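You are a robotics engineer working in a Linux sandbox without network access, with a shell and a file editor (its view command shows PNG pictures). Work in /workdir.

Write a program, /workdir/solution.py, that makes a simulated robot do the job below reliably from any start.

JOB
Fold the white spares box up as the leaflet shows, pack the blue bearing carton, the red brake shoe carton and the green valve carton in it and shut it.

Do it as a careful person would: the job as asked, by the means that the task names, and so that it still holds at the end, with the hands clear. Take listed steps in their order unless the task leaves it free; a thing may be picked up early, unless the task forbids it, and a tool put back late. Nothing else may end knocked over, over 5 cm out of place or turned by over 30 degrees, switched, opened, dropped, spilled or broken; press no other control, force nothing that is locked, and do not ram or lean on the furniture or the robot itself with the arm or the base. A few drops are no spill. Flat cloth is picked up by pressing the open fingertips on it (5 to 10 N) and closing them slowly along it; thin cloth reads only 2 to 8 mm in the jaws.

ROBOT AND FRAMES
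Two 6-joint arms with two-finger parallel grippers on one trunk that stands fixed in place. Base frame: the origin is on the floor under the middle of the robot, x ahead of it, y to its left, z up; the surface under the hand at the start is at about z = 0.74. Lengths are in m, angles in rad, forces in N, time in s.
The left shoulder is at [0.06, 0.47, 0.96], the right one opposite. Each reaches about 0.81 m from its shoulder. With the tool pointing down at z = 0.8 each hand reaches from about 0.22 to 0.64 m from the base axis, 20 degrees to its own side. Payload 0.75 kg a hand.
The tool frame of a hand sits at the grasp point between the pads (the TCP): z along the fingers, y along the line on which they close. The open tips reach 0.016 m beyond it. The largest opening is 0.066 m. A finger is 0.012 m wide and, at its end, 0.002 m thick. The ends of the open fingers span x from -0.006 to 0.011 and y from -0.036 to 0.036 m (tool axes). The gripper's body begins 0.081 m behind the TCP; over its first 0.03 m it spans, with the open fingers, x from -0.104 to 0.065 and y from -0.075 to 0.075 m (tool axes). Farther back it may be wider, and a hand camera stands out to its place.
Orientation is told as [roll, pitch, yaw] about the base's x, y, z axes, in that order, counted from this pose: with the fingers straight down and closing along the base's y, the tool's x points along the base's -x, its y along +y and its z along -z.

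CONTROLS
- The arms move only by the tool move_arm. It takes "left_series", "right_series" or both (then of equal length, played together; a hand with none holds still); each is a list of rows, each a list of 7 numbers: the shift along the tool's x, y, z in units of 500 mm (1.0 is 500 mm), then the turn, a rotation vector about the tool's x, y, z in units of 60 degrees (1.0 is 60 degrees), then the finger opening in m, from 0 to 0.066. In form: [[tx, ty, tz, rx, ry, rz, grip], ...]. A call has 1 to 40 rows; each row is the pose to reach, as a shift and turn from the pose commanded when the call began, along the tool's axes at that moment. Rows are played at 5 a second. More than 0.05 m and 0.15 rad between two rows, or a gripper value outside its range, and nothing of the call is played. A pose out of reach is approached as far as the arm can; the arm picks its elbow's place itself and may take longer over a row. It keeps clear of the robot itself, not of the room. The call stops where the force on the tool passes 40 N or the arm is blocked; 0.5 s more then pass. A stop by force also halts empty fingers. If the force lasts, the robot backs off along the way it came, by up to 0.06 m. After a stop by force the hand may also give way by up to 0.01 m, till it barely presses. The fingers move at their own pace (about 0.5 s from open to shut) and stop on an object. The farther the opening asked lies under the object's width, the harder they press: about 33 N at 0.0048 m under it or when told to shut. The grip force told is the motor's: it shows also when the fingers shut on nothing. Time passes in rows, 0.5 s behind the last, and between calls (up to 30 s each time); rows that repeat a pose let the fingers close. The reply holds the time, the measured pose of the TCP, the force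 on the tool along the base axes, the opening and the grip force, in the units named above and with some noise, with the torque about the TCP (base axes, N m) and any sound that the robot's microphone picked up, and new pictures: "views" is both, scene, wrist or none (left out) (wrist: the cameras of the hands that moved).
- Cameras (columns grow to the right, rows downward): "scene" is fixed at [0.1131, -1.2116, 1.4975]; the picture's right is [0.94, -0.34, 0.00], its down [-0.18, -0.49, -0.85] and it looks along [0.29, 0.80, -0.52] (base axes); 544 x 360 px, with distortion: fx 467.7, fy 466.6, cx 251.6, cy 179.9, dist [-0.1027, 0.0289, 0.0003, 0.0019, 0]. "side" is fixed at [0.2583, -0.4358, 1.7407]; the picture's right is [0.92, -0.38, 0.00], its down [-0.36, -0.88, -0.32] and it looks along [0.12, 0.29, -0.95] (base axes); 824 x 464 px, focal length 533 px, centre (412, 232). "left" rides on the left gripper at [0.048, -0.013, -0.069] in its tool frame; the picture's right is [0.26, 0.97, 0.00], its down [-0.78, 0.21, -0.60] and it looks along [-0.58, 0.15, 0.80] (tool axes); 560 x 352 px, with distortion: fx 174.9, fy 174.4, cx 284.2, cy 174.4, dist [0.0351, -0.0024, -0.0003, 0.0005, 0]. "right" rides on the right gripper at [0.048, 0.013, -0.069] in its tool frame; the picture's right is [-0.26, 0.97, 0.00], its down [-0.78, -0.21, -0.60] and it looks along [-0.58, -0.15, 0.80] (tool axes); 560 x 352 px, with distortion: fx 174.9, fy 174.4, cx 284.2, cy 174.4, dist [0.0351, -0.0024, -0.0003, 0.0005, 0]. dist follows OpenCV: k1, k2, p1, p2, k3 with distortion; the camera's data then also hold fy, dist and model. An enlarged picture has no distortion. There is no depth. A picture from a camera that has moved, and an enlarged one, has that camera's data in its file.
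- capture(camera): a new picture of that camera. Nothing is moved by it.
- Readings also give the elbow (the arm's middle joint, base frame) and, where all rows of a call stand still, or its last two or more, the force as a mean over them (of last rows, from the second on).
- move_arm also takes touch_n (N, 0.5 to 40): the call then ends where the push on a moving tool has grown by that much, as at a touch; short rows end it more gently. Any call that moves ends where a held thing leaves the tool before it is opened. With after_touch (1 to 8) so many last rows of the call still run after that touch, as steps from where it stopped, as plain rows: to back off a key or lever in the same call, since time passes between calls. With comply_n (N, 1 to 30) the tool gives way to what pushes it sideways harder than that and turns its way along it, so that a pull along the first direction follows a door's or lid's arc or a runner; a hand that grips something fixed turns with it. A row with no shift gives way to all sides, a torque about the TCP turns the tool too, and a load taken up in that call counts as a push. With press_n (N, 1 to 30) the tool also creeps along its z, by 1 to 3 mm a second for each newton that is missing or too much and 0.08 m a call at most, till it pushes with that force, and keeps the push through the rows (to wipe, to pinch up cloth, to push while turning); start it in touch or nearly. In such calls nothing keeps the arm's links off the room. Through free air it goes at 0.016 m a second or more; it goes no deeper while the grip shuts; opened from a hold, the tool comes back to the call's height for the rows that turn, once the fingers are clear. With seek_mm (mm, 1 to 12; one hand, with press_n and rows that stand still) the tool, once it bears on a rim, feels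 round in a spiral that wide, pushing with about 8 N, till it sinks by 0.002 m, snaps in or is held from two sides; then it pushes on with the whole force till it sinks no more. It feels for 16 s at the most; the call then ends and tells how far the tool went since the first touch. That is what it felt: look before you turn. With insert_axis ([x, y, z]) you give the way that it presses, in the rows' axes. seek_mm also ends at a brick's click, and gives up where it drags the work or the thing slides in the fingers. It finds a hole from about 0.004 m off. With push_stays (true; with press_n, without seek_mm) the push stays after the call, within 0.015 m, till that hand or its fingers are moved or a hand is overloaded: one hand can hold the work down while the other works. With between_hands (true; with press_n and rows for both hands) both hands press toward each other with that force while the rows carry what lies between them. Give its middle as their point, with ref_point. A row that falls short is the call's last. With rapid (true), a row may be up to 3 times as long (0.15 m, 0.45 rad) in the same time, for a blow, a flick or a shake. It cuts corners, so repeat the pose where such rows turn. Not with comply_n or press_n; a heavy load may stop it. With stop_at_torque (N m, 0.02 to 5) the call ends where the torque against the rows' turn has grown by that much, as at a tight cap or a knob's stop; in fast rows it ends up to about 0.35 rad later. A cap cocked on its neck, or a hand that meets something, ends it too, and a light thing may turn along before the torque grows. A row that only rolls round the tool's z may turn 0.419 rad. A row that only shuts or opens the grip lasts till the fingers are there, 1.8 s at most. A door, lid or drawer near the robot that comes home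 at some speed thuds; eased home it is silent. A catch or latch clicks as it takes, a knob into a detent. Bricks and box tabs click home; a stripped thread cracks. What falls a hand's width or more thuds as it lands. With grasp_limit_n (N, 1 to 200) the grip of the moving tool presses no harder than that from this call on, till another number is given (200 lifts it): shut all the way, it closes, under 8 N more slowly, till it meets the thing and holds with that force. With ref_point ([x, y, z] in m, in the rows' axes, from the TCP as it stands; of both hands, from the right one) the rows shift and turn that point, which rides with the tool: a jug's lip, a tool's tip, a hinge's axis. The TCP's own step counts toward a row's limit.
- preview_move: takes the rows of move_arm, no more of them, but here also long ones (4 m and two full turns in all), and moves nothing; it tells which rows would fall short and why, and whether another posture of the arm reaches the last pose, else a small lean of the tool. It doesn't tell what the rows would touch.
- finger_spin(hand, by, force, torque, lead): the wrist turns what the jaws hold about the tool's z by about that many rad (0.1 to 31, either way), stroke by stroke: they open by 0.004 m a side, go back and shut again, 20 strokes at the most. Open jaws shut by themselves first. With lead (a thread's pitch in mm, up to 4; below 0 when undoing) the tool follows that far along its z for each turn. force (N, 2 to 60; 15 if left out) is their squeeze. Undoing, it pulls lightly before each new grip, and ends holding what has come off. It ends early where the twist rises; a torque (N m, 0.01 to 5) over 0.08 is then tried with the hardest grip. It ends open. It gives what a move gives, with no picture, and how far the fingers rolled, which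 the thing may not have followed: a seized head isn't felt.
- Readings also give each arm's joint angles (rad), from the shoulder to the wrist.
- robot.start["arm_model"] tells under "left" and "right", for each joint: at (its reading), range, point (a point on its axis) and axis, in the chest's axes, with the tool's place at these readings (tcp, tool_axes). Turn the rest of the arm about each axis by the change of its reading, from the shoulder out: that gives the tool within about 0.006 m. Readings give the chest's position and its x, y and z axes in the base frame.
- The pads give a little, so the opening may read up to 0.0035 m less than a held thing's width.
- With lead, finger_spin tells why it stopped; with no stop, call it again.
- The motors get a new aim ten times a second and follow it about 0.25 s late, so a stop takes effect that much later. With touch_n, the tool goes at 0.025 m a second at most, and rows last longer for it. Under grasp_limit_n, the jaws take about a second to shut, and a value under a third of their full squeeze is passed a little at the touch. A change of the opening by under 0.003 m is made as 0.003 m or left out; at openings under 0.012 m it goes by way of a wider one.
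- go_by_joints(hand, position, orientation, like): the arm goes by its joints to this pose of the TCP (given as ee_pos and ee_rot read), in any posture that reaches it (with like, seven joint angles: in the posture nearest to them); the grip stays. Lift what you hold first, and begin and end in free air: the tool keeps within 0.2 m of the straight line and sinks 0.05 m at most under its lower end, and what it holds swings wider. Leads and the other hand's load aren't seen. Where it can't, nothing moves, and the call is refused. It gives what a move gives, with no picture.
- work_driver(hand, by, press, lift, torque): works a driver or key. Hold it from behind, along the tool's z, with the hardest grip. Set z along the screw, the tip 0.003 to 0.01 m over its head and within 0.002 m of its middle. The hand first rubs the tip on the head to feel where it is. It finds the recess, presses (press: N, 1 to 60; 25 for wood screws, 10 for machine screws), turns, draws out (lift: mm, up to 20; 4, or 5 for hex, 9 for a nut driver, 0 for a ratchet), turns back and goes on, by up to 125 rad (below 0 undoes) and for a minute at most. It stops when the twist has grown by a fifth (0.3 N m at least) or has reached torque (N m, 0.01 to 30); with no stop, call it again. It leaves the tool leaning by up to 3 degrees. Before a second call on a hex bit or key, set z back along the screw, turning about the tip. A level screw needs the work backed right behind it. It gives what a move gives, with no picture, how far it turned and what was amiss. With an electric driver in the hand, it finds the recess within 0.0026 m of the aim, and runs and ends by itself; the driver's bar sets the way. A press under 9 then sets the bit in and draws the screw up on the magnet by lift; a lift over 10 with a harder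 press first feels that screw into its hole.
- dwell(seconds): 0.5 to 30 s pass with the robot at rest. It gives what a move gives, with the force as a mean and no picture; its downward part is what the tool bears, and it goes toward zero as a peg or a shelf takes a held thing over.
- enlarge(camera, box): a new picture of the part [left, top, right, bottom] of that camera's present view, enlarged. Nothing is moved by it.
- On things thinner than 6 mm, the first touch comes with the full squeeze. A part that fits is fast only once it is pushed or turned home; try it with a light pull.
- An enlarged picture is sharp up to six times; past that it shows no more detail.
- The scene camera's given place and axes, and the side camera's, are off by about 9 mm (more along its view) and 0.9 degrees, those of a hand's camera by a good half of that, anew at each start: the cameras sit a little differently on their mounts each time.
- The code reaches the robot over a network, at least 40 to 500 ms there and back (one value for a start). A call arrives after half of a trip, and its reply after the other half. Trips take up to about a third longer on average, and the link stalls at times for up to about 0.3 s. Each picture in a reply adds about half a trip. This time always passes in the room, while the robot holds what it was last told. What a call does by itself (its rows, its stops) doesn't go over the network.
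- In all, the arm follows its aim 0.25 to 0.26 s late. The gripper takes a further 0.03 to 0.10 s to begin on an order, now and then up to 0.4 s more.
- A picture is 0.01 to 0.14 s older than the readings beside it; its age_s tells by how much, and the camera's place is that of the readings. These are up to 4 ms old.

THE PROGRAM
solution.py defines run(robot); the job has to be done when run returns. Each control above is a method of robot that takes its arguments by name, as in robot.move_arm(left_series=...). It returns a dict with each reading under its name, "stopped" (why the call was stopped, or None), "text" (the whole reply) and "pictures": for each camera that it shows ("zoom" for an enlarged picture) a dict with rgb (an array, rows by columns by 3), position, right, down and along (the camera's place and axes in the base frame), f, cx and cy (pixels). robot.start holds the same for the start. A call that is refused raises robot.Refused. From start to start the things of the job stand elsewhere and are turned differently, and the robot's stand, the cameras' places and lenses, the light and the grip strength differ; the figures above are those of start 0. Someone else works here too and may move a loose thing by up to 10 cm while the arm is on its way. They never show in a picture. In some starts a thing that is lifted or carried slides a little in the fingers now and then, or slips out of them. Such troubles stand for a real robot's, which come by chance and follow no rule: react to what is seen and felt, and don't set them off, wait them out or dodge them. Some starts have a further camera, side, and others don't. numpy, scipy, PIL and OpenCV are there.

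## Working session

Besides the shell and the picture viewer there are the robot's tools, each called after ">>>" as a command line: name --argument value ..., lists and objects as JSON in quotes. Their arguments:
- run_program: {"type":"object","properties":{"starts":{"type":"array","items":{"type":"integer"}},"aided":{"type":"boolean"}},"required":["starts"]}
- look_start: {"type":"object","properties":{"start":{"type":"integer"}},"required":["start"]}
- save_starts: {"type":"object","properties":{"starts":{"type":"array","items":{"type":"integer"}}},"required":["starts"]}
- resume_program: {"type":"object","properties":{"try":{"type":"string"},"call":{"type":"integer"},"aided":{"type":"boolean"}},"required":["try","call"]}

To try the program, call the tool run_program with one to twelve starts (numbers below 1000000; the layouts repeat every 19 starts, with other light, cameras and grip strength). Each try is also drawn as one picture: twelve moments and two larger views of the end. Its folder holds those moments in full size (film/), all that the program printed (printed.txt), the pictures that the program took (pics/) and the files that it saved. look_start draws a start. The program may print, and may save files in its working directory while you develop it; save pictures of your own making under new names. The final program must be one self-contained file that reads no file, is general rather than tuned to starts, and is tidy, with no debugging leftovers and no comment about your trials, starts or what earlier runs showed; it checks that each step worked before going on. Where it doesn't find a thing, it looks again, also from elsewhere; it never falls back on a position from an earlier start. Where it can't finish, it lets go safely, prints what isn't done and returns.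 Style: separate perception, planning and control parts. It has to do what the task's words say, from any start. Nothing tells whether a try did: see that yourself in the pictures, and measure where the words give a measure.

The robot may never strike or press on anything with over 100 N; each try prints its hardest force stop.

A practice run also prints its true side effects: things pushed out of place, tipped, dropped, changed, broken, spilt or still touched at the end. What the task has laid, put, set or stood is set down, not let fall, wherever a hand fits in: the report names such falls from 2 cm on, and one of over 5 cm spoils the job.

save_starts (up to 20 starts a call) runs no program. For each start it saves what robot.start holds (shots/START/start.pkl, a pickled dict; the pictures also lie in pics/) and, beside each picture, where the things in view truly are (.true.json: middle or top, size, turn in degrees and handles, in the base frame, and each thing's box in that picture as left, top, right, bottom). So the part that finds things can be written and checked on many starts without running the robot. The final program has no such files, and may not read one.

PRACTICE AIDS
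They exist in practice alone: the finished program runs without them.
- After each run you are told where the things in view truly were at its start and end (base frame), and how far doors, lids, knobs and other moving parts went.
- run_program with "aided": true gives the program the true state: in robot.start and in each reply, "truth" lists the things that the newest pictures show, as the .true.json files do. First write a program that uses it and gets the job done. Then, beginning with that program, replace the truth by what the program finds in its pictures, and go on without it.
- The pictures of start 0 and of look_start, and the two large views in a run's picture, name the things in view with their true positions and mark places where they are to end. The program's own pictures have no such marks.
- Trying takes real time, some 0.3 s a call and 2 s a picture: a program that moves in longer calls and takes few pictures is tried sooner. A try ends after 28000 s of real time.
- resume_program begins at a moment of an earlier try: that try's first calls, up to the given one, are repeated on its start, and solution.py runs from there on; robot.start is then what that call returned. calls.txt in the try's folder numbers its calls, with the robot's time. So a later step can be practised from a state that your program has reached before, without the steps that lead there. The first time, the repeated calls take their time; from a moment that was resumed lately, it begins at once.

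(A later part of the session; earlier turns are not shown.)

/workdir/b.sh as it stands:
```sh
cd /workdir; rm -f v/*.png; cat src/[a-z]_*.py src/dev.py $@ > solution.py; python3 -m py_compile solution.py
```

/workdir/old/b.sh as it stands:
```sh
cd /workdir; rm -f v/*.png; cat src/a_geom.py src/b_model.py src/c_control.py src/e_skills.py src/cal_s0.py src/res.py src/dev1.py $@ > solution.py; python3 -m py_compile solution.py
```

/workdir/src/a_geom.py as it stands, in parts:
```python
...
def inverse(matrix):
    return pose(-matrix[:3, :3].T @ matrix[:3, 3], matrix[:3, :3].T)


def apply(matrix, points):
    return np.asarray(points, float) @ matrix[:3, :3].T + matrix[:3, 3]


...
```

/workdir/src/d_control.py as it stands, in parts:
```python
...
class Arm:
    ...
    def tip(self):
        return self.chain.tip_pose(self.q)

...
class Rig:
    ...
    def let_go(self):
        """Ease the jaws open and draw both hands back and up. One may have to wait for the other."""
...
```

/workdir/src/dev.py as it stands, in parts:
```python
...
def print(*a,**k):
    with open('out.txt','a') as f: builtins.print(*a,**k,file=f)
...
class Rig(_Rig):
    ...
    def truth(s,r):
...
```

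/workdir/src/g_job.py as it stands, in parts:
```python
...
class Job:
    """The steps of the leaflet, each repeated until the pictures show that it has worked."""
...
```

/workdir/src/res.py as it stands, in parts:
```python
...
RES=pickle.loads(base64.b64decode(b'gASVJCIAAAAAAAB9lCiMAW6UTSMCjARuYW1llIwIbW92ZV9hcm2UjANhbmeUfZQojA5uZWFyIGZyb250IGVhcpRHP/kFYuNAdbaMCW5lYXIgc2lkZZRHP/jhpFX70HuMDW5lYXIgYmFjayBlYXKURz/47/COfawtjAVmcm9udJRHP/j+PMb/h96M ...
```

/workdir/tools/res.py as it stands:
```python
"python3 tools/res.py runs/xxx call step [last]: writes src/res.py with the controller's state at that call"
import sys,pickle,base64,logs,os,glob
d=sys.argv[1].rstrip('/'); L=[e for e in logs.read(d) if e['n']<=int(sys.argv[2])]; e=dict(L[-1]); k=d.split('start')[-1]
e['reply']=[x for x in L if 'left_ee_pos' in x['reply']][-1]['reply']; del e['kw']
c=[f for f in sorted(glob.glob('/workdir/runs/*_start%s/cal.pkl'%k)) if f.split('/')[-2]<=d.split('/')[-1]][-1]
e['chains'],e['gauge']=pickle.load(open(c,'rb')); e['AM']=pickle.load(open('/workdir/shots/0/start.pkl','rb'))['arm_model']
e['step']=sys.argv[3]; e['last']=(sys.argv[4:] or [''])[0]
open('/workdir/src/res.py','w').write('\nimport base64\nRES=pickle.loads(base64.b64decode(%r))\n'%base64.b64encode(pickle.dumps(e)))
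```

```bash
cd /workdir && sh b.sh && echo built
```

```text
built
```

>>> run_program --starts '[315,318,316,313,302,301]' --aided true

```text
start 315: the program ran to its end; ended at 1246 s after 649 calls; force stops 0; side effects: none; picture: runs/069_start315/film.png
truly, at the start (base frame, m): white spares box middle [0.388, -0.193, 0.741], turned -168.0 degrees; blue bearing carton middle [0.476, 0.068, 0.749], turned -160.0 degrees; white spares box inside top [0.389, -0.195, 0.743], turned -168.0 degrees; red brake shoe carton middle [0.321, 0.146, 0.749], turned -36.0 degrees; green valve carton middle [0.495, 0.155, 0.749], turned 14.0 degrees; white spares box back wall middle [0.411, -0.299, 0.741], turned to -0.0 degrees (shut 90.0, open 0.0); grey hip guide middle [0.335, 0.272, 0.781], turned -90.0 degrees; white spares box left back ear middle [0.536, -0.271, 0.741], turned to 0.0 degrees (shut 90.0, open 0.0); white spares box left side middle [0.513, -0.166, 0.741], turned to 0.0 degrees (shut 90.0, open 0.0); white spares box right back ear middle [0.286, -0.326, 0.741], turned to 0.0 degrees (shut 90.0, open 0.0); white spares box right side middle [0.263, -0.221, 0.741], turned to 0.0 degrees (shut 90.0, open 0.0); white spares box inner wall middle [0.352, -0.03, 0.741], turned to -0.0 degrees (shut 90.0, open 0.0); white spares box lid middle [0.433, -0.4, 0.741], turned to 0.0 degrees (shut 90.0, open 0.0); white spares box front wall middle [0.365, -0.087, 0.741], turned to -0.0 degrees (shut 90.0, open 0.0); grey hip guide middle [0.48, 0.272, 0.781], turned -90.0 degrees; white spares box wall top middle [0.359, -0.058, 0.741], turned to -0.0 degrees (shut 90.0, open 0.0)
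truly, at the end (base frame, m): white spares box middle [0.382, -0.081, 0.741], turned -168.0 degrees; blue bearing carton middle [0.347, -0.058, 0.752], turned 102.0 degrees; white spares box inside top [0.383, -0.082, 0.743], turned -168.0 degrees; red brake shoe carton middle [0.412, -0.056, 0.752], turned -78.0 degrees; green valve carton middle [0.366, -0.124, 0.752], turned -78.0 degrees; white spares box lid middle [0.384, -0.088, 0.791], turned to 94.6 degrees (shut 90.0, open 0.0); white spares box wall top middle [0.366, -0.004, 0.795], turned to 85.4 degrees (shut 90.0, open 0.0); white spares box inner wall middle [0.367, -0.008, 0.769], turned to 93.8 degrees (shut 90.0, open 0.0); white spares box lid flap middle [0.368, -0.012, 0.766], turned to 85.8 degrees (shut 90.0, open 0.0); white spares box front wall middle [0.365, -0.001, 0.768], turned to 89.5 degrees (shut 90.0, open 0.0); white spares box right lid wing middle [0.288, -0.105, 0.771], turned to 88.1 degrees (shut 90.0, open 0.0); white spares box right side middle [0.283, -0.102, 0.768], turned to 89.7 degrees (shut 90.0, open 0.0); white spares box right front ear middle [0.295, -0.019, 0.768], turned to 89.6 degrees (shut 90.0, open 0.0); white spares box back wall middle [0.4, -0.161, 0.768], turned to 87.8 degrees (shut 90.0, open 0.0); white spares box right back ear middle [0.328, -0.172, 0.768], turned to 89.5 degrees (shut 90.0, open 0.0); white spares box left lid wing middle [0.479, -0.065, 0.771], turned to 88.1 degrees (shut 90.0, open 0.0)
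truly, parts that move: white spares box back wall turns from 90 (shut) to 0 (open) degrees: -0 at the start, -0.5 to 90.5 on the way, 87.8 at the end; white spares box left back ear turns from 90 (shut) to 0 (open) degrees: 0 at the start, -19.5 to 154.7 on the way, 89.5 at the end; white spares box left side turns from 90 (shut) to 0 (open) degrees: 0 at the start, 0 to 144.7 on the way, 89.7 at the end; white spares box right back ear turns from 90 (shut) to 0 (open) degrees: 0 at the start, -14.7 to 153.7 on the way, 89.5 at the end; white spares box right side turns from 90 (shut) to 0 (open) degrees: 0 at the start, 0 to 143 on the way, 89.7 at the end; white spares box inner wall turns from 90 (shut) to 0 (open) degrees: -0 at the start, -0 to 137 on the way, 93.8 at the end; white spares box lid turns from 90 (shut) to 0 (open) degrees: 0 at the start, -2 to 94.7 on the way, 94.6 at the end; white spares box front wall turns from 90 (shut) to 0 (open) degrees: -0 at the start, -1.7 to 90.7 on the way, 89.5 at the end

start 318: the program ran to its end; ended at 1506 s after 641 calls; force stops 0; side effects: none; picture: runs/069_start318/film.png
truly, at the start (base frame, m): white spares box middle [0.412, -0.08, 0.741], turned -178.0 degrees; blue bearing carton middle [0.394, 0.205, 0.749], turned -106.0 degrees; white spares box inside top [0.412, -0.081, 0.743], turned -178.0 degrees; red brake shoe carton middle [0.492, 0.198, 0.749], turned 65.0 degrees; green valve carton middle [0.638, 0.104, 0.749], turned 80.0 degrees; grey hip guide middle [0.48, 0.272, 0.781], turned -90.0 degrees; grey hip guide middle [0.335, 0.272, 0.781], turned -90.0 degrees; white spares box right side middle [0.284, -0.083, 0.741], turned to 0.0 degrees (shut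 90.0, open 0.0); yellow foam cell middle [0.393, 0.345, 0.762], turned -88.0 degrees; green foam cell middle [0.476, 0.345, 0.768], turned -87.0 degrees; green foam cell middle [0.31, 0.345, 0.768], turned -88.0 degrees; white spares box right front ear middle [0.281, 0.024, 0.741], turned to -0.0 degrees (shut 90.0, open 0.0); orange knee pommel middle [0.587, 0.255, 0.782], turned -90.0 degrees; white spares box right back ear middle [0.287, -0.191, 0.741], turned to 0.0 degrees (shut 90.0, open 0.0); white spares box front wall middle [0.409, 0.029, 0.741], turned to -0.0 degrees (shut 90.0, open 0.0); white spares box back wall middle [0.415, -0.188, 0.741], turned to -0.0 degrees (shut 90.0, open 0.0)
truly, at the end (base frame, m): white spares box middle [0.384, -0.084, 0.741], turned -168.0 degrees; blue bearing carton middle [0.347, -0.062, 0.752], turned -78.0 degrees; white spares box inside top [0.384, -0.086, 0.743], turned -168.0 degrees; red brake shoe carton middle [0.413, -0.06, 0.752], turned 102.0 degrees; green valve carton middle [0.371, -0.127, 0.752], turned 102.0 degrees; white spares box lid middle [0.385, -0.09, 0.791], turned to 93.4 degrees (shut 90.0, open 0.0); white spares box wall top middle [0.368, -0.007, 0.795], turned to 85.5 degrees (shut 90.0, open 0.0); white spares box inner wall middle [0.368, -0.011, 0.769], turned to 93.7 degrees (shut 90.0, open 0.0); white spares box lid flap middle [0.369, -0.015, 0.766], turned to 86.6 degrees (shut 90.0, open 0.0); white spares box front wall middle [0.367, -0.004, 0.768], turned to 89.5 degrees (shut 90.0, open 0.0); white spares box right lid wing middle [0.289, -0.107, 0.771], turned to 88.1 degrees (shut 90.0, open 0.0); white spares box right front ear middle [0.297, -0.022, 0.768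], turned to 89.6 degrees (shut 90.0, open 0.0); white spares box right side middle [0.284, -0.105, 0.768], turned to 89.7 degrees (shut 90.0, open 0.0); white spares box back wall middle [0.401, -0.164, 0.768], turned to 89.1 degrees (shut 90.0, open 0.0); white spares box right back ear middle [0.329, -0.176, 0.768], turned to 89.9 degrees (shut 90.0, open 0.0); white spares box left front ear middle [0.438, 0.007, 0.768], turned to 89.6 degrees (shut 90.0, open 0.0)
truly, parts that move: white spares box right side turns from 90 (shut) to 0 (open) degrees: 0 at the start, 0 to 143.2 on the way, 89.7 at the end; white spares box right front ear turns from 90 (shut) to 0 (open) degrees: -0 at the start, -14.8 to 153.2 on the way, 89.6 at the end; white spares box right back ear turns from 90 (shut) to 0 (open) degrees: 0 at the start, -15 to 153.8 on the way, 89.9 at the end; white spares box front wall turns from 90 (shut) to 0 (open) degrees: -0 at the start, -1.7 to 90.6 on the way, 89.5 at the end; white spares box back wall turns from 90 (shut) to 0 (open) degrees: -0 at the start, -0.5 to 90.5 on the way, 89.1 at the end; white spares box right lid wing turns from 90 (shut) to 0 (open) degrees: 0 at the start, 0 to 145.8 on the way, 88.1 at the end; white spares box lid turns from 90 (shut) to 0 (open) degrees: 0 at the start, -0.2 to 94.4 on the way, 93.4 at the end; white spares box left back ear turns from 90 (shut) to 0 (open) degrees: 0 at the start, -17.9 to 154.1 on the way, 90 at the end

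start 316: the program ran to its end; ended at 1268 s after 591 calls; force stops 0; side effects: none; picture: runs/069_start316/film.png
truly, at the start (base frame, m): white spares box middle [0.399, -0.092, 0.741], turned -170.0 degrees; blue bearing carton middle [0.573, 0.081, 0.749], turned -76.0 degrees; white spares box inside top [0.399, -0.094, 0.743], turned -170.0 degrees; red brake shoe carton middle [0.368, 0.18, 0.749], turned -60.0 degrees; green valve carton middle [0.508, 0.16, 0.749], turned 95.0 degrees; grey hip guide middle [0.335, 0.372, 0.781], turned -90.0 degrees; grey hip guide middle [0.48, 0.372, 0.781], turned -90.0 degrees; white spares box inner wall middle [0.37, 0.073, 0.741], turned to -0.0 degrees (shut 90.0, open 0.0); white spares box right side middle [0.273, -0.114, 0.741], turned to 0.0 degrees (shut 90.0, open 0.0); white spares box right front ear middle [0.254, -0.008, 0.741], turned to -0.0 degrees (shut 90.0, open 0.0); white spares box wall top middle [0.375, 0.044, 0.741], turned to -0.0 degrees (shut 90.0, open 0.0); orange knee pommel middle [0.587, 0.355, 0.782], turned -90.0 degrees; white spares box front wall middle [0.38, 0.014, 0.741], turned to -0.0 degrees (shut 90.0, open 0.0); white spares box right back ear middle [0.291, -0.22, 0.741], turned to 0.0 degrees (shut 90.0, open 0.0); white spares box left front ear middle [0.506, 0.036, 0.741], turned to -0.0 degrees (shut 90.0, open 0.0); yellow foam cell middle [0.393, 0.445, 0.762], turned -88.0 degrees
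truly, at the end (base frame, m): white spares box middle [0.378, -0.081, 0.741], turned -168.0 degrees; blue bearing carton middle [0.339, -0.06, 0.752], turned -78.0 degrees; white spares box inside top [0.378, -0.083, 0.743], turned -168.0 degrees; red brake shoe carton middle [0.407, -0.058, 0.752], turned -78.0 degrees; green valve carton middle [0.363, -0.126, 0.752], turned 102.0 degrees; white spares box lid middle [0.379, -0.088, 0.795], turned to 91.7 degrees (shut 90.0, open 0.0); white spares box wall top middle [0.361, -0.004, 0.795], turned to 84.5 degrees (shut 90.0, open 0.0); white spares box lid flap middle [0.363, -0.012, 0.774], turned to 87.9 degrees (shut 90.0, open 0.0); white spares box right lid wing middle [0.283, -0.105, 0.775], turned to 88.0 degrees (shut 90.0, open 0.0); white spares box inner wall middle [0.362, -0.008, 0.769], turned to 94.7 degrees (shut 90.0, open 0.0); white spares box front wall middle [0.361, -0.001, 0.768], turned to 89.5 degrees (shut 90.0, open 0.0); white spares box right side middle [0.278, -0.102, 0.768], turned to 89.7 degrees (shut 90.0, open 0.0); white spares box right front ear middle [0.291, -0.02, 0.768], turned to 89.6 degrees (shut 90.0, open 0.0); white spares box back wall middle [0.395, -0.162, 0.768], turned to 87.5 degrees (shut 90.0, open 0.0); white spares box right back ear middle [0.323, -0.173, 0.768], turned to 89.5 degrees (shut 90.0, open 0.0); white spares box left lid wing middle [0.474, -0.064, 0.775], turned to 88.0 degrees (shut 90.0, open 0.0)
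truly, parts that move: white spares box inner wall turns from 90 (shut) to 0 (open) degrees: -0 at the start, -0 to 135.1 on the way, 94.7 at the end; white spares box right side turns from 90 (shut) to 0 (open) degrees: 0 at the start, 0 to 145.6 on the way, 89.7 at the end; white spares box right front ear turns from 90 (shut) to 0 (open) degrees: -0 at the start, -21.7 to 153.6 on the way, 89.6 at the end; white spares box wall top turns from 90 (shut) to 0 (open) degrees: -0 at the start, -0.2 to 87.6 on the way, 84.5 at the end; white spares box front wall turns from 90 (shut) to 0 (open) degrees: -0 at the start, -1.6 to 90.6 on the way, 89.5 at the end; white spares box right back ear turns from 90 (shut) to 0 (open) degrees: 0 at the start, -22 to 154.1 on the way, 89.5 at the end; white spares box left front ear turns from 90 (shut) to 0 (open) degrees: -0 at the start, -20.3 to 154.6 on the way, 89.6 at the end; white spares box back wall turns from 90 (shut) to 0 (open) degrees: -0 at the start, -0.6 to 90.5 on the way, 87.5 at the end

start 313: the program ran to its end; ended at 1299 s after 646 calls; force stops 0; side effects: none; picture: runs/069_start313/film.png
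truly, at the start (base frame, m): white spares box middle [0.42, -0.123, 0.741], turned 168.0 degrees; blue bearing carton middle [0.577, 0.089, 0.749], turned 13.0 degrees; white spares box inside top [0.419, -0.125, 0.743], turned 168.0 degrees; red brake shoe carton middle [0.442, 0.21, 0.749], turned 23.0 degrees; green valve carton middle [0.593, 0.209, 0.749], turned -141.0 degrees; white spares box right side middle [0.294, -0.097, 0.741], turned to 0.0 degrees (shut 90.0, open 0.0); grey hip guide middle [0.335, 0.372, 0.781], turned -90.0 degrees; white spares box right back ear middle [0.272, -0.202, 0.741], turned to 0.0 degrees (shut 90.0, open 0.0); white spares box right front ear middle [0.317, 0.009, 0.741], turned to -0.0 degrees (shut 90.0, open 0.0); white spares box inner wall middle [0.454, 0.041, 0.741], turned to -0.0 degrees (shut 90.0, open 0.0); grey hip guide middle [0.48, 0.372, 0.781], turned -90.0 degrees; white spares box back wall middle [0.397, -0.229, 0.741], turned to -0.0 degrees (shut 90.0, open 0.0); white spares box front wall middle [0.442, -0.017, 0.741], turned to -0.0 degrees (shut 90.0, open 0.0); white spares box wall top middle [0.448, 0.012, 0.741], turned to -0.0 degrees (shut 90.0, open 0.0); orange knee pommel middle [0.587, 0.355, 0.782], turned -90.0 degrees; yellow foam cell middle [0.393, 0.445, 0.762], turned -88.0 degrees
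truly, at the end (base frame, m): white spares box middle [0.38, -0.08, 0.741], turned -169.0 degrees; blue bearing carton middle [0.341, -0.063, 0.752], turned -78.0 degrees; white spares box inside top [0.38, -0.082, 0.743], turned -169.0 degrees; red brake shoe carton middle [0.409, -0.06, 0.752], turned -78.0 degrees; green valve carton middle [0.365, -0.128, 0.752], turned 102.0 degrees; white spares box lid middle [0.381, -0.087, 0.794], turned to 92.8 degrees (shut 90.0, open 0.0); white spares box wall top middle [0.364, -0.003, 0.795], turned to 85.2 degrees (shut 90.0, open 0.0); white spares box lid flap middle [0.366, -0.011, 0.771], turned to 87.0 degrees (shut 90.0, open 0.0); white spares box inner wall middle [0.365, -0.007, 0.769], turned to 94.0 degrees (shut 90.0, open 0.0); white spares box right lid wing middle [0.284, -0.103, 0.773], turned to 88.0 degrees (shut 90.0, open 0.0); white spares box front wall middle [0.363, 0.0, 0.768], turned to 89.5 degrees (shut 90.0, open 0.0); white spares box right side middle [0.28, -0.1, 0.768], turned to 89.7 degrees (shut 90.0, open 0.0); white spares box right front ear middle [0.293, -0.017, 0.768], turned to 89.6 degrees (shut 90.0, open 0.0); white spares box back wall middle [0.396, -0.161, 0.768], turned to 87.6 degrees (shut 90.0, open 0.0); white spares box right back ear middle [0.324, -0.171, 0.768], turned to 89.5 degrees (shut 90.0, open 0.0); white spares box left lid wing middle [0.476, -0.065, 0.773], turned to 88.0 degrees (shut 90.0, open 0.0)
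truly, parts that move: white spares box right side turns from 90 (shut) to 0 (open) degrees: 0 at the start, 0 to 143.2 on the way, 89.7 at the end; white spares box right back ear turns from 90 (shut) to 0 (open) degrees: 0 at the start, -15.2 to 152.9 on the way, 89.5 at the end; white spares box right front ear turns from 90 (shut) to 0 (open) degrees: -0 at the start, -14.9 to 153.9 on the way, 89.6 at the end; white spares box inner wall turns from 90 (shut) to 0 (open) degrees: -0 at the start, -0 to 137.5 on the way, 94 at the end; white spares box back wall turns from 90 (shut) to 0 (open) degrees: -0 at the start, -0.7 to 90.5 on the way, 87.6 at the end; white spares box front wall turns from 90 (shut) to 0 (open) degrees: -0 at the start, -1.9 to 90.9 on the way, 89.5 at the end; white spares box wall top turns from 90 (shut) to 0 (open) degrees: -0 at the start, -0.1 to 87.3 on the way, 85.2 at the end; white spares box right lid wing turns from 90 (shut) to 0 (open) degrees: 0 at the start, 0 to 147.1 on the way, 88 at the end

start 302: the program ran to its end; ended at 1319 s after 653 calls; force stops 0; side effects: none; picture: runs/069_start302/film.png
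truly, at the start (base frame, m): white spares box middle [0.455, -0.188, 0.741], turned -178.0 degrees; blue bearing carton middle [0.502, 0.142, 0.749], turned -167.0 degrees; white spares box inside top [0.455, -0.19, 0.743], turned -178.0 degrees; red brake shoe carton middle [0.394, 0.109, 0.749], turned -108.0 degrees; green valve carton middle [0.281, 0.011, 0.749], turned 119.0 degrees; white spares box right side middle [0.327, -0.193, 0.741], turned to 0.0 degrees (shut 90.0, open 0.0); white spares box right back ear middle [0.331, -0.3, 0.741], turned to 0.0 degrees (shut 90.0, open 0.0); white spares box back wall middle [0.459, -0.296, 0.741], turned to -0.0 degrees (shut 90.0, open 0.0); grey hip guide middle [0.335, 0.272, 0.781], turned -90.0 degrees; white spares box right front ear middle [0.323, -0.085, 0.741], turned to -0.0 degrees (shut 90.0, open 0.0); white spares box right lid wing middle [0.345, -0.407, 0.741], turned to 0.0 degrees (shut 90.0, open 0.0); white spares box front wall middle [0.451, -0.08, 0.741], turned to -0.0 degrees (shut 90.0, open 0.0); white spares box lid middle [0.462, -0.399, 0.741], turned to 0.0 degrees (shut 90.0, open 0.0); white spares box wall top middle [0.45, -0.05, 0.741], turned to -0.0 degrees (shut 90.0, open 0.0); white spares box inner wall middle [0.449, -0.021, 0.741], turned to -0.0 degrees (shut 90.0, open 0.0); grey hip guide middle [0.48, 0.272, 0.781], turned -90.0 degrees
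truly, at the end (base frame, m): white spares box middle [0.382, -0.084, 0.741], turned -169.0 degrees; blue bearing carton middle [0.345, -0.062, 0.752], turned 101.0 degrees; white spares box inside top [0.383, -0.086, 0.743], turned -169.0 degrees; red brake shoe carton middle [0.411, -0.059, 0.752], turned -79.0 degrees; green valve carton middle [0.368, -0.125, 0.752], turned 101.0 degrees; white spares box lid middle [0.384, -0.091, 0.791], turned to 94.7 degrees (shut 90.0, open 0.0); white spares box wall top middle [0.367, -0.007, 0.795], turned to 84.6 degrees (shut 90.0, open 0.0); white spares box inner wall middle [0.368, -0.011, 0.769], turned to 94.6 degrees (shut 90.0, open 0.0); white spares box lid flap middle [0.369, -0.015, 0.766], turned to 85.3 degrees (shut 90.0, open 0.0); white spares box front wall middle [0.366, -0.004, 0.768], turned to 89.5 degrees (shut 90.0, open 0.0); white spares box right lid wing middle [0.287, -0.108, 0.771], turned to 88.1 degrees (shut 90.0, open 0.0); white spares box right side middle [0.283, -0.104, 0.768], turned to 89.7 degrees (shut 90.0, open 0.0); white spares box right front ear middle [0.296, -0.021, 0.768], turned to 89.6 degrees (shut 90.0, open 0.0); white spares box back wall middle [0.398, -0.165, 0.768], turned to 87.8 degrees (shut 90.0, open 0.0); white spares box right back ear middle [0.327, -0.175, 0.768], turned to 89.5 degrees (shut 90.0, open 0.0); white spares box left lid wing middle [0.479, -0.069, 0.771], turned to 88.1 degrees (shut 90.0, open 0.0)
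truly, parts that move: white spares box right side turns from 90 (shut) to 0 (open) degrees: 0 at the start, 0 to 142.8 on the way, 89.7 at the end; white spares box right back ear turns from 90 (shut) to 0 (open) degrees: 0 at the start, -14.2 to 153.5 on the way, 89.5 at the end; white spares box back wall turns from 90 (shut) to 0 (open) degrees: -0 at the start, -0.8 to 90.5 on the way, 87.8 at the end; white spares box right front ear turns from 90 (shut) to 0 (open) degrees: -0 at the start, -14 to 152.7 on the way, 89.6 at the end; white spares box right lid wing turns from 90 (shut) to 0 (open) degrees: 0 at the start, 0 to 147 on the way, 88.1 at the end; white spares box front wall turns from 90 (shut) to 0 (open) degrees: -0 at the start, -2.4 to 90.5 on the way, 89.5 at the end; white spares box lid turns from 90 (shut) to 0 (open) degrees: 0 at the start, -0.4 to 94.7 on the way, 94.7 at the end; white spares box wall top turns from 90 (shut) to 0 (open) degrees: -0 at the start, -0.3 to 86.5 on the way, 84.6 at the end

start 301: the program ran to its end; ended at 1391 s after 665 calls; force stops 0; side effects: none; picture: runs/069_start301/film.png
truly, at the start (base frame, m): white spares box middle [0.401, -0.106, 0.741], turned 169.0 degrees; blue bearing carton middle [0.616, 0.297, 0.749], turned -146.0 degrees; white spares box inside top [0.401, -0.108, 0.743], turned 169.0 degrees; red brake shoe carton middle [0.415, 0.164, 0.749], turned -63.0 degrees; green valve carton middle [0.437, 0.338, 0.749], turned -147.0 degrees; white spares box right side middle [0.275, -0.082, 0.741], turned to 0.0 degrees (shut 90.0, open 0.0); white spares box right front ear middle [0.295, 0.023, 0.741], turned to -0.0 degrees (shut 90.0, open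 0.0); white spares box right back ear middle [0.255, -0.188, 0.741], turned to 0.0 degrees (shut 90.0, open 0.0); grey hip guide middle [0.335, 0.422, 0.781], turned -90.0 degrees; white spares box front wall middle [0.421, 0.0, 0.741], turned to -0.0 degrees (shut 90.0, open 0.0); white spares box back wall middle [0.381, -0.213, 0.741], turned to -0.0 degrees (shut 90.0, open 0.0); white spares box wall top middle [0.427, 0.03, 0.741], turned to -0.0 degrees (shut 90.0, open 0.0); grey hip guide middle [0.48, 0.422, 0.781], turned -90.0 degrees; white spares box inner wall middle [0.432, 0.058, 0.741], turned to -0.0 degrees (shut 90.0, open 0.0); white spares box right lid wing middle [0.245, -0.295, 0.741], turned to 0.0 degrees (shut 90.0, open 0.0); green foam cell middle [0.31, 0.495, 0.768], turned -88.0 degrees
truly, at the end (base frame, m): white spares box middle [0.371, -0.083, 0.741], turned -168.0 degrees; blue bearing carton middle [0.334, -0.064, 0.752], turned 102.0 degrees; white spares box inside top [0.372, -0.084, 0.743], turned -168.0 degrees; red brake shoe carton middle [0.4, -0.056, 0.752], turned -78.0 degrees; green valve carton middle [0.359, -0.126, 0.752], turned 102.0 degrees; white spares box lid middle [0.373, -0.09, 0.791], turned to 94.6 degrees (shut 90.0, open 0.0); white spares box wall top middle [0.355, -0.006, 0.795], turned to 84.5 degrees (shut 90.0, open 0.0); white spares box inner wall middle [0.356, -0.01, 0.769], turned to 94.7 degrees (shut 90.0, open 0.0); white spares box lid flap middle [0.357, -0.015, 0.766], turned to 87.0 degrees (shut 90.0, open 0.0); white spares box front wall middle [0.354, -0.003, 0.768], turned to 89.5 degrees (shut 90.0, open 0.0); white spares box right lid wing middle [0.277, -0.107, 0.771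], turned to 88.1 degrees (shut 90.0, open 0.0); white spares box right side middle [0.272, -0.104, 0.768], turned to 89.7 degrees (shut 90.0, open 0.0); white spares box right front ear middle [0.284, -0.021, 0.768], turned to 89.6 degrees (shut 90.0, open 0.0); white spares box back wall middle [0.388, -0.164, 0.768], turned to 87.8 degrees (shut 90.0, open 0.0); white spares box right back ear middle [0.317, -0.174, 0.768], turned to 89.5 degrees (shut 90.0, open 0.0); white spares box left lid wing middle [0.468, -0.067, 0.771], turned to 88.1 degrees (shut 90.0, open 0.0)
truly, parts that move: white spares box right side turns from 90 (shut) to 0 (open) degrees: 0 at the start, 0 to 143.2 on the way, 89.7 at the end; white spares box right front ear turns from 90 (shut) to 0 (open) degrees: -0 at the start, -14.9 to 154.3 on the way, 89.6 at the end; white spares box right back ear turns from 90 (shut) to 0 (open) degrees: 0 at the start, -15.1 to 153.3 on the way, 89.5 at the end; white spares box front wall turns from 90 (shut) to 0 (open) degrees: -0 at the start, -2.7 to 91.1 on the way, 89.5 at the end; white spares box back wall turns from 90 (shut) to 0 (open) degrees: -0 at the start, -0.6 to 90.5 on the way, 87.8 at the end; white spares box wall top turns from 90 (shut) to 0 (open) degrees: -0 at the start, -0.5 to 86.7 on the way, 84.5 at the end; white spares box inner wall turns from 90 (shut) to 0 (open) degrees: -0 at the start, -0 to 137.7 on the way, 94.7 at the end; white spares box right lid wing turns from 90 (shut) to 0 (open) degrees: 0 at the start, 0 to 144.9 on the way, 88.1 at the end
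```

```bash
cd /workdir && grep -E "green|afresh|== (pack|shut)" runs/069_start318/out.txt | cut -c1-150 | head -40; echo; for k in 315 318 316 313 302 301; do echo "-- $k"; sed -n '/== shut/,$p' runs/069_start$k/out.txt | sed -E 's/(red|green|blue) \[[^]]*\] [-0-9.]+( tilt [0-9]+)?//g' | sed -n '8,14p' | cut -c1-150; done
```

```text
1 t2 box 0.412 -0.080 1.5 blue [0.394, 0.205, 0.749] -106.0 red [0.492, 0.198, 0.749] 65.0 green [0.638, 0.104, 0.749] 80.0
315  CARTON green [0.624 0.106] (array([55., 40., 18.]), array([259., 354.]), 'err', array([-3.2,  0.7]), 0)
== pack call 527 wall 1063 cpu 48
534  CARTON green [0.624 0.109] (array([55., 40., 18.]), array([285., 135.]), 'err', array([-3.3,  1.7]), 0)
541  CARTON green [0.633 0.106] (array([55., 40., 18.]), array([287., 132.]), 'err', array([-0.9,  0.1]), 0)
543 t1286 l(107 173 17) e(-3 2 -0) g14.7/0 green [0.452, 0.107, 0.749] 69.0
551  CARTON green [0.441 0.112] (array([55., 40., 18.]), array([105., 174.]), 'err', array([-0.7, -0.7]), 1)
555  CARTON green [0.45  0.109] (array([55., 40., 18.]), array([105., 172.]), 'err', array([-0. , -2.2]), 1)
559 t1315 l(-22 -42 80) e(0 0 -3) g39.0/12 green [0.369, -0.127, 0.829] 100.0 tilt 27
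560 t1317 l(-22 -38 15) e(-0 4 -8) g39.0/12 green [0.368, -0.124, 0.763] 101.0 tilt 26
561 t1319 l(-22 -41 6) e(0 1 -3) g39.6/6 green [0.369, -0.127, 0.754] 101.0 tilt 4
570  INSIDE green (-22 -40 -0)
588  INSIDE green (-22 -40 -0) blue (-31 27 -0)
606  INSIDE green (-22 -40 -1) blue (-32 27 1) red (32 16 1)
== shut call 606 wall 1161 cpu 51

-- 315
625 t1186 l(-0 122 126) e(-0 0 0) g0.0/21
626 t1187 r(-2 -57 47) e(-2 6 -2) g64.9/2 box 0.381 -0.081 11.6 lid 68 
627 t1188 l(2 79 104) e(2 0 1) g0.0/22
628 t1191 l(-0 62 97) e(-0 -2 2) g0.0/22 lid 69 flap 106
629 t1192 l(-2 66 63) e(-2 -3 2) g0.0/21 r(-2 -58 37) e(-2 3 -3) g65.0/2 back 87 lid 85 flap 104
630 t1194 l(-1 114 82) e(-1 -0 -1) g0.0/22 lid 87 flap 91
631 t1196 r(-1 -57 28) e(-1 3 -5) g66.0/4 back 88 lid 94 flap 86
-- 318
617 t1435 l(-1 124 123) e(-1 2 -4) g0.0/25 lid 50 top 86 inner 94
618 t1437 r(1 -58 48) e(1 5 -1) g65.5/2 lid 67
619 t1439 l(-1 78 103) e(-1 -1 0) g0.0/26
620 t1442 l(-1 61 96) e(-1 -3 1) g0.0/26 back 88 lid 70 flap 103
621 t1444 l(-3 66 63) e(-3 -3 2) g0.0/25 r(3 -59 37) e(3 2 -3) g65.6/3 back 87 lid 85 flap 99
622 t1446 l(1 115 82) e(1 1 -1) g0.0/26 lid 87 flap 91
623 t1448 r(3 -58 28) e(3 2 -5) g66.0/4 lid 94 flap 86 fw 88
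-- 316
567 t1203 l(-2 122 125) e(-2 0 -1) g0.0/26 lid 49
568 t1204 r(-2 -57 48) e(-2 6 -1) g65.1/2 box 0.376 -0.081 11.5 lid 66
569 t1206 l(-1 78 104) e(-1 -1 1) g0.0/26
570 t1208 l(-1 61 98) e(-1 -2 3) g0.0/26 lid 68 flap 110
571 t1210 l(-3 65 64) e(-3 -4 3) g0.0/26 r(-1 -58 37) e(-1 3 -3) g65.1/2 back 87 lid 84
572 t1212 l(0 114 84) e(0 0 1) g0.0/26 lid 86 flap 92
573 t1214 r(-1 -58 27) e(-1 2 -6) g65.9/6 lid 95 flap 87
-- 313
622 t1236 l(-1 122 126) e(-1 0 -1) g0.0/26 lid 50  
623 t1238 r(-1 -57 49) e(-1 6 -0) g64.8/1 lid 66 fw 87
624 t1239 l(-0 78 104) e(-0 -1 1) g0.0/26
625 t1241 l(-2 61 97) e(-2 -2 2) g0.0/26 flap 106
626 t1243 l(-4 66 63) e(-4 -3 1) g0.0/26 r(0 -58 37) e(0 3 -2) g64.6/1 back 87 lid 85
627 t1245 l(-2 113 84) e(-2 -1 1) g0.0/26 lid 86 flap 92
628 t1247 r(1 -57 28) e(1 3 -4) g65.7/4 nbe 91 back 89 lid 94 flap 87
-- 302
629 t1256 l(1 122 124) e(1 0 -2) g0.0/26 lid 48
630 t1258 r(0 -57 48) e(0 6 -1) g65.1/1 lid 67
631 t1259 l(1 79 102) e(1 -0 -1) g0.0/26
632 t1261 l(-1 62 95) e(-1 -2 0) g0.0/26 flap 104
633 t1263 l(-4 65 63) e(-4 -4 2) g0.0/26 r(1 -58 37) e(1 2 -2) g65.1/2 back 87 lid 83
634 t1265 l(-1 113 83) e(-1 -0 -1) g0.0/26 lid 85 flap 92
635 t1266 r(1 -57 28) e(1 2 -5) g66.0/4 lid 94 flap 86 fw 88
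-- 301
641 t1326 l(-2 122 125) e(-2 0 -2) g0.0/15
642 t1328 r(-1 -57 50) e(-1 6 1) g65.0/2 lid 66
643 t1329 l(1 78 105) e(1 -1 2) g0.0/15
644 t1331 l(-2 60 97) e(-2 -3 2) g0.0/15 flap 109
645 t1333 l(-5 65 64) e(-5 -4 3) g0.0/15 r(-0 -57 38) e(-0 3 -2) g64.9/1 back 87 lid 84 flap 106
646 t1335 l(0 113 83) e(0 -1 0) g0.0/15 flap 92
647 t1337 r(0 -57 29) e(0 3 -4) g66.0/4 lid 94 flap 87
```

```bash
cd /workdir && python3 tools/res.py runs/069_start318 527 pack && cat > /tmp/e.py <<'E'

_run=run
def run(robot):
    RES['arms']={h:dict(white=a['white']) for h,a in RES['arms'].items()}
    _p=Job.pack
    def pack(s):
        rig=s.rig
        for c in ('scene','left'): r=robot.capture(camera=c); rig.truth(r); rig.npic+=1
        print('PROBE left tip',apply(inverse(rig.gauge),rig.arms['left'].tip[:3,3]).round(4),'green',rig.things.get('green valve carton',{}).get('centre'),rig.things.get('green valve carton',{}).get('yaw'))
        rig.let_go(); _p(s)
    Job.pack=pack
    _run(robot)
E
sh b.sh src/res.py /tmp/e.py; awk '$1>=582 && $1<=587' runs/068_start318/calls.txt
```

```text
582 1361.6 s capture
583 1362.3 s enlarge
584 1365.7 s move_arm
585 1368.5 s move_arm
586 1370.4 s move_arm
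587 1373.0 s move_arm
```

>>> resume_program --try "068_start318" --call 584 --aided true

```text
start 318: the program ran to its end; ended at 2132 s after 446 calls; force stops 2, the hardest at 40 N; side effects: cushion pommel was pushed out of place; picture: runs/070_start318/film.png
truly, at the start (base frame, m): white spares box middle [0.412, -0.08, 0.741], turned -178.0 degrees; blue bearing carton middle [0.394, 0.205, 0.749], turned -106.0 degrees; white spares box inside top [0.412, -0.081, 0.743], turned -178.0 degrees; red brake shoe carton middle [0.492, 0.198, 0.749], turned 65.0 degrees; green valve carton middle [0.638, 0.104, 0.749], turned 80.0 degrees; grey hip guide middle [0.48, 0.272, 0.781], turned -90.0 degrees; grey hip guide middle [0.335, 0.272, 0.781], turned -90.0 degrees; white spares box right side middle [0.284, -0.083, 0.741], turned to 0.0 degrees (shut 90.0, open 0.0); yellow foam cell middle [0.393, 0.345, 0.762], turned -88.0 degrees; green foam cell middle [0.476, 0.345, 0.768], turned -87.0 degrees; green foam cell middle [0.31, 0.345, 0.768], turned -88.0 degrees; white spares box right front ear middle [0.281, 0.024, 0.741], turned to -0.0 degrees (shut 90.0, open 0.0); orange knee pommel middle [0.587, 0.255, 0.782], turned -90.0 degrees; white spares box right back ear middle [0.287, -0.191, 0.741], turned to 0.0 degrees (shut 90.0, open 0.0); white spares box front wall middle [0.409, 0.029, 0.741], turned to -0.0 degrees (shut 90.0, open 0.0); white spares box back wall middle [0.415, -0.188, 0.741], turned to -0.0 degrees (shut 90.0, open 0.0)
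truly, at the end (base frame, m): white spares box middle [0.377, -0.086, 0.741], turned -169.0 degrees; blue bearing carton middle [0.34, -0.062, 0.752], turned -79.0 degrees; white spares box inside top [0.377, -0.087, 0.743], turned -169.0 degrees; red brake shoe carton middle [0.405, -0.061, 0.752], turned 101.0 degrees; green valve carton middle [0.705, 0.079, 0.749], turned 80.0 degrees; grey hip guide middle [0.473, 0.274, 0.781], turned -87.0 degrees; orange knee pommel middle [0.554, 0.291, 0.782], turned -164.0 degrees; white spares box lid flap middle [0.423, -0.314, 0.886], turned to 86.2 degrees (shut 90.0, open 0.0); green foam cell middle [0.476, 0.345, 0.768], turned -87.0 degrees; green foam cell middle [0.559, 0.345, 0.768], turned -87.0 degrees; white spares box right lid wing middle [0.315, -0.276, 0.839], turned to 86.6 degrees (shut 90.0, open 0.0); grey hip guide middle [0.335, 0.272, 0.781], turned -90.0 degrees; yellow foam cell middle [0.393, 0.345, 0.762], turned -88.0 degrees; white spares box left front ear middle [0.432, 0.006, 0.769], turned to 89.6 degrees (shut 90.0, open 0.0); white spares box lid middle [0.413, -0.266, 0.821], turned to -0.2 degrees (shut 90.0, open 0.0); white spares box wall top middle [0.361, -0.009, 0.795], turned to 84.2 degrees (shut 90.0, open 0.0)
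truly, parts that move: white spares box right side turns from 90 (shut) to 0 (open) degrees: 0 at the start, 0 to 141.7 on the way, 88.9 at the end; white spares box right front ear turns from 90 (shut) to 0 (open) degrees: -0 at the start, -11.7 to 154 on the way, 89.6 at the end; white spares box right back ear turns from 90 (shut) to 0 (open) degrees: 0 at the start, -11.9 to 154 on the way, 89.3 at the end; white spares box front wall turns from 90 (shut) to 0 (open) degrees: -0 at the start, -1.8 to 90.6 on the way, 89.5 at the end; white spares box back wall turns from 90 (shut) to 0 (open) degrees: -0 at the start, -0.3 to 85.2 on the way, 37.7 at the end; white spares box right lid wing turns from 90 (shut) to 0 (open) degrees: 0 at the start, 0 to 145.8 on the way, 86.6 at the end; white spares box lid turns from 90 (shut) to 0 (open) degrees: 0 at the start, -0.2 to 6.6 on the way, -0.2 at the end; white spares box left back ear turns from 90 (shut) to 0 (open) degrees: 0 at the start, -19.1 to 153.9 on the way, 89.3 at the end
```

```bash
cd /workdir && head -42 runs/070_start318/out.txt | cut -c1-170; grep afresh runs/070_start318/out.txt | cut -c1-140 | sort | uniq -c
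```

```text
PROBE left tip [0.6359 0.106  0.7465] green [0.705, 0.079, 0.749] 80.0
528 t1368 l(286 134 5) e(-1 0 -2) g26.6/0 box 0.377 -0.086 11.0 flap 86 blue [0.394, 0.205, 0.749] -106.0 red [0.492, 0.198, 0.749] 65.0 green [0.705, 0.079, 0.749] 80.0
529 t1370 l(265 153 60) e(-4 3 -9) g38.6/0 top 84
530 t1373 l(241 176 113) e(-2 2 -7) g50.6/0
== pack call 530 wall 814 cpu 1
531 t1376 l(-8 389 271) e(-1 -2 1) g65.6/0 back 38
532 t1379 r(-18 13 232) e(2 -2 2) g65.8/0 inner 95
534  INSIDE
535 t1383 l(13 243 244) e(-2 -1 4) g65.6/0 r(-131 -319 273) e(-2 0 3) g65.8/0
537  CARTON green [0.69  0.082] (array([55., 40., 18.]), array([346.,  96.]), 'err', array([-3.8,  1.9]), 0)
538 t1386 l(13 242 244) e(-1 -2 4) g65.6/0
540 t1389 l(169 254 202) e(-0 1 2) g65.6/0
542 t1393 l(344 100 85) e(1 2 -6) g65.6/0
544  CARTON green [0.702 0.079] None
546 t1399 l(343 98 20) e(-0 -0 1) g15.3/0
547 t1403 l(95 175 8) e(-11 2 -9) g15.3/0
548 t1405 l(104 172 105) e(-1 -1 6) g15.3/0
549 t1407 l(-10 394 271) e(-3 3 1) g66.0/0
550 t1410 r(-17 15 233) e(3 -0 3) g65.8/0
552  INSIDE
553 t1415 l(11 245 242) e(-3 1 2) g66.0/0 r(-129 -318 272) e(-0 1 2) g65.8/0
555  CARTON green [0.69  0.082] (array([55., 40., 18.]), array([346.,  96.]), 'err', array([-4.1,  2.2]), 0)
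556 t1418 l(11 245 242) e(-3 1 2) g66.0/0
558 t1420 l(169 255 206) e(-0 1 6) g66.0/0
560 t1425 l(344 100 95) e(2 1 3) g66.0/0
Starting this step afresh: the green carton has moved
563 t1428 l(346 99 99) e(1 -2 4) g66.0/0
564 t1430 l(317 126 147) e(1 -0 -1) g66.0/0
565 t1432 l(295 146 208) e(0 -0 1) g66.0/0
569  LOOK True 371/396 err(1.0 -0.1 0.5) top 88/84
570 t1441 l(-5 395 272) e(-5 1 2) g66.0/0
571 t1445 r(-19 13 229) e(1 -2 -1) g65.8/0
573  INSIDE
574 t1449 l(14 243 240) e(-6 -3 -0) g66.0/0 r(-122 -317 275) e(4 -2 5) g65.8/0
576  CARTON green [0.69  0.082] (array([55., 40., 18.]), array([352.,  96.]), 'err', array([-2.9,  1.4]), 0)
577 t1452 l(15 243 240) e(-6 -4 0) g66.0/0
579 t1455 l(174 255 200) e(-1 -0 -0) g66.0/0
581 t1459 l(343 103 94) e(-3 2 3) g66.0/0
583  CARTON green [0.708 0.076] None
585 t1465 l(348 99 20) e(1 -2 1) g14.9/0
586 t1469 l(120 179 6) e(-12 3 -11) g14.9/0
587 t1471 l(132 173 101) e(0 -3 1) g14.9/0
      3 Starting this step afresh: the green carton has moved
```

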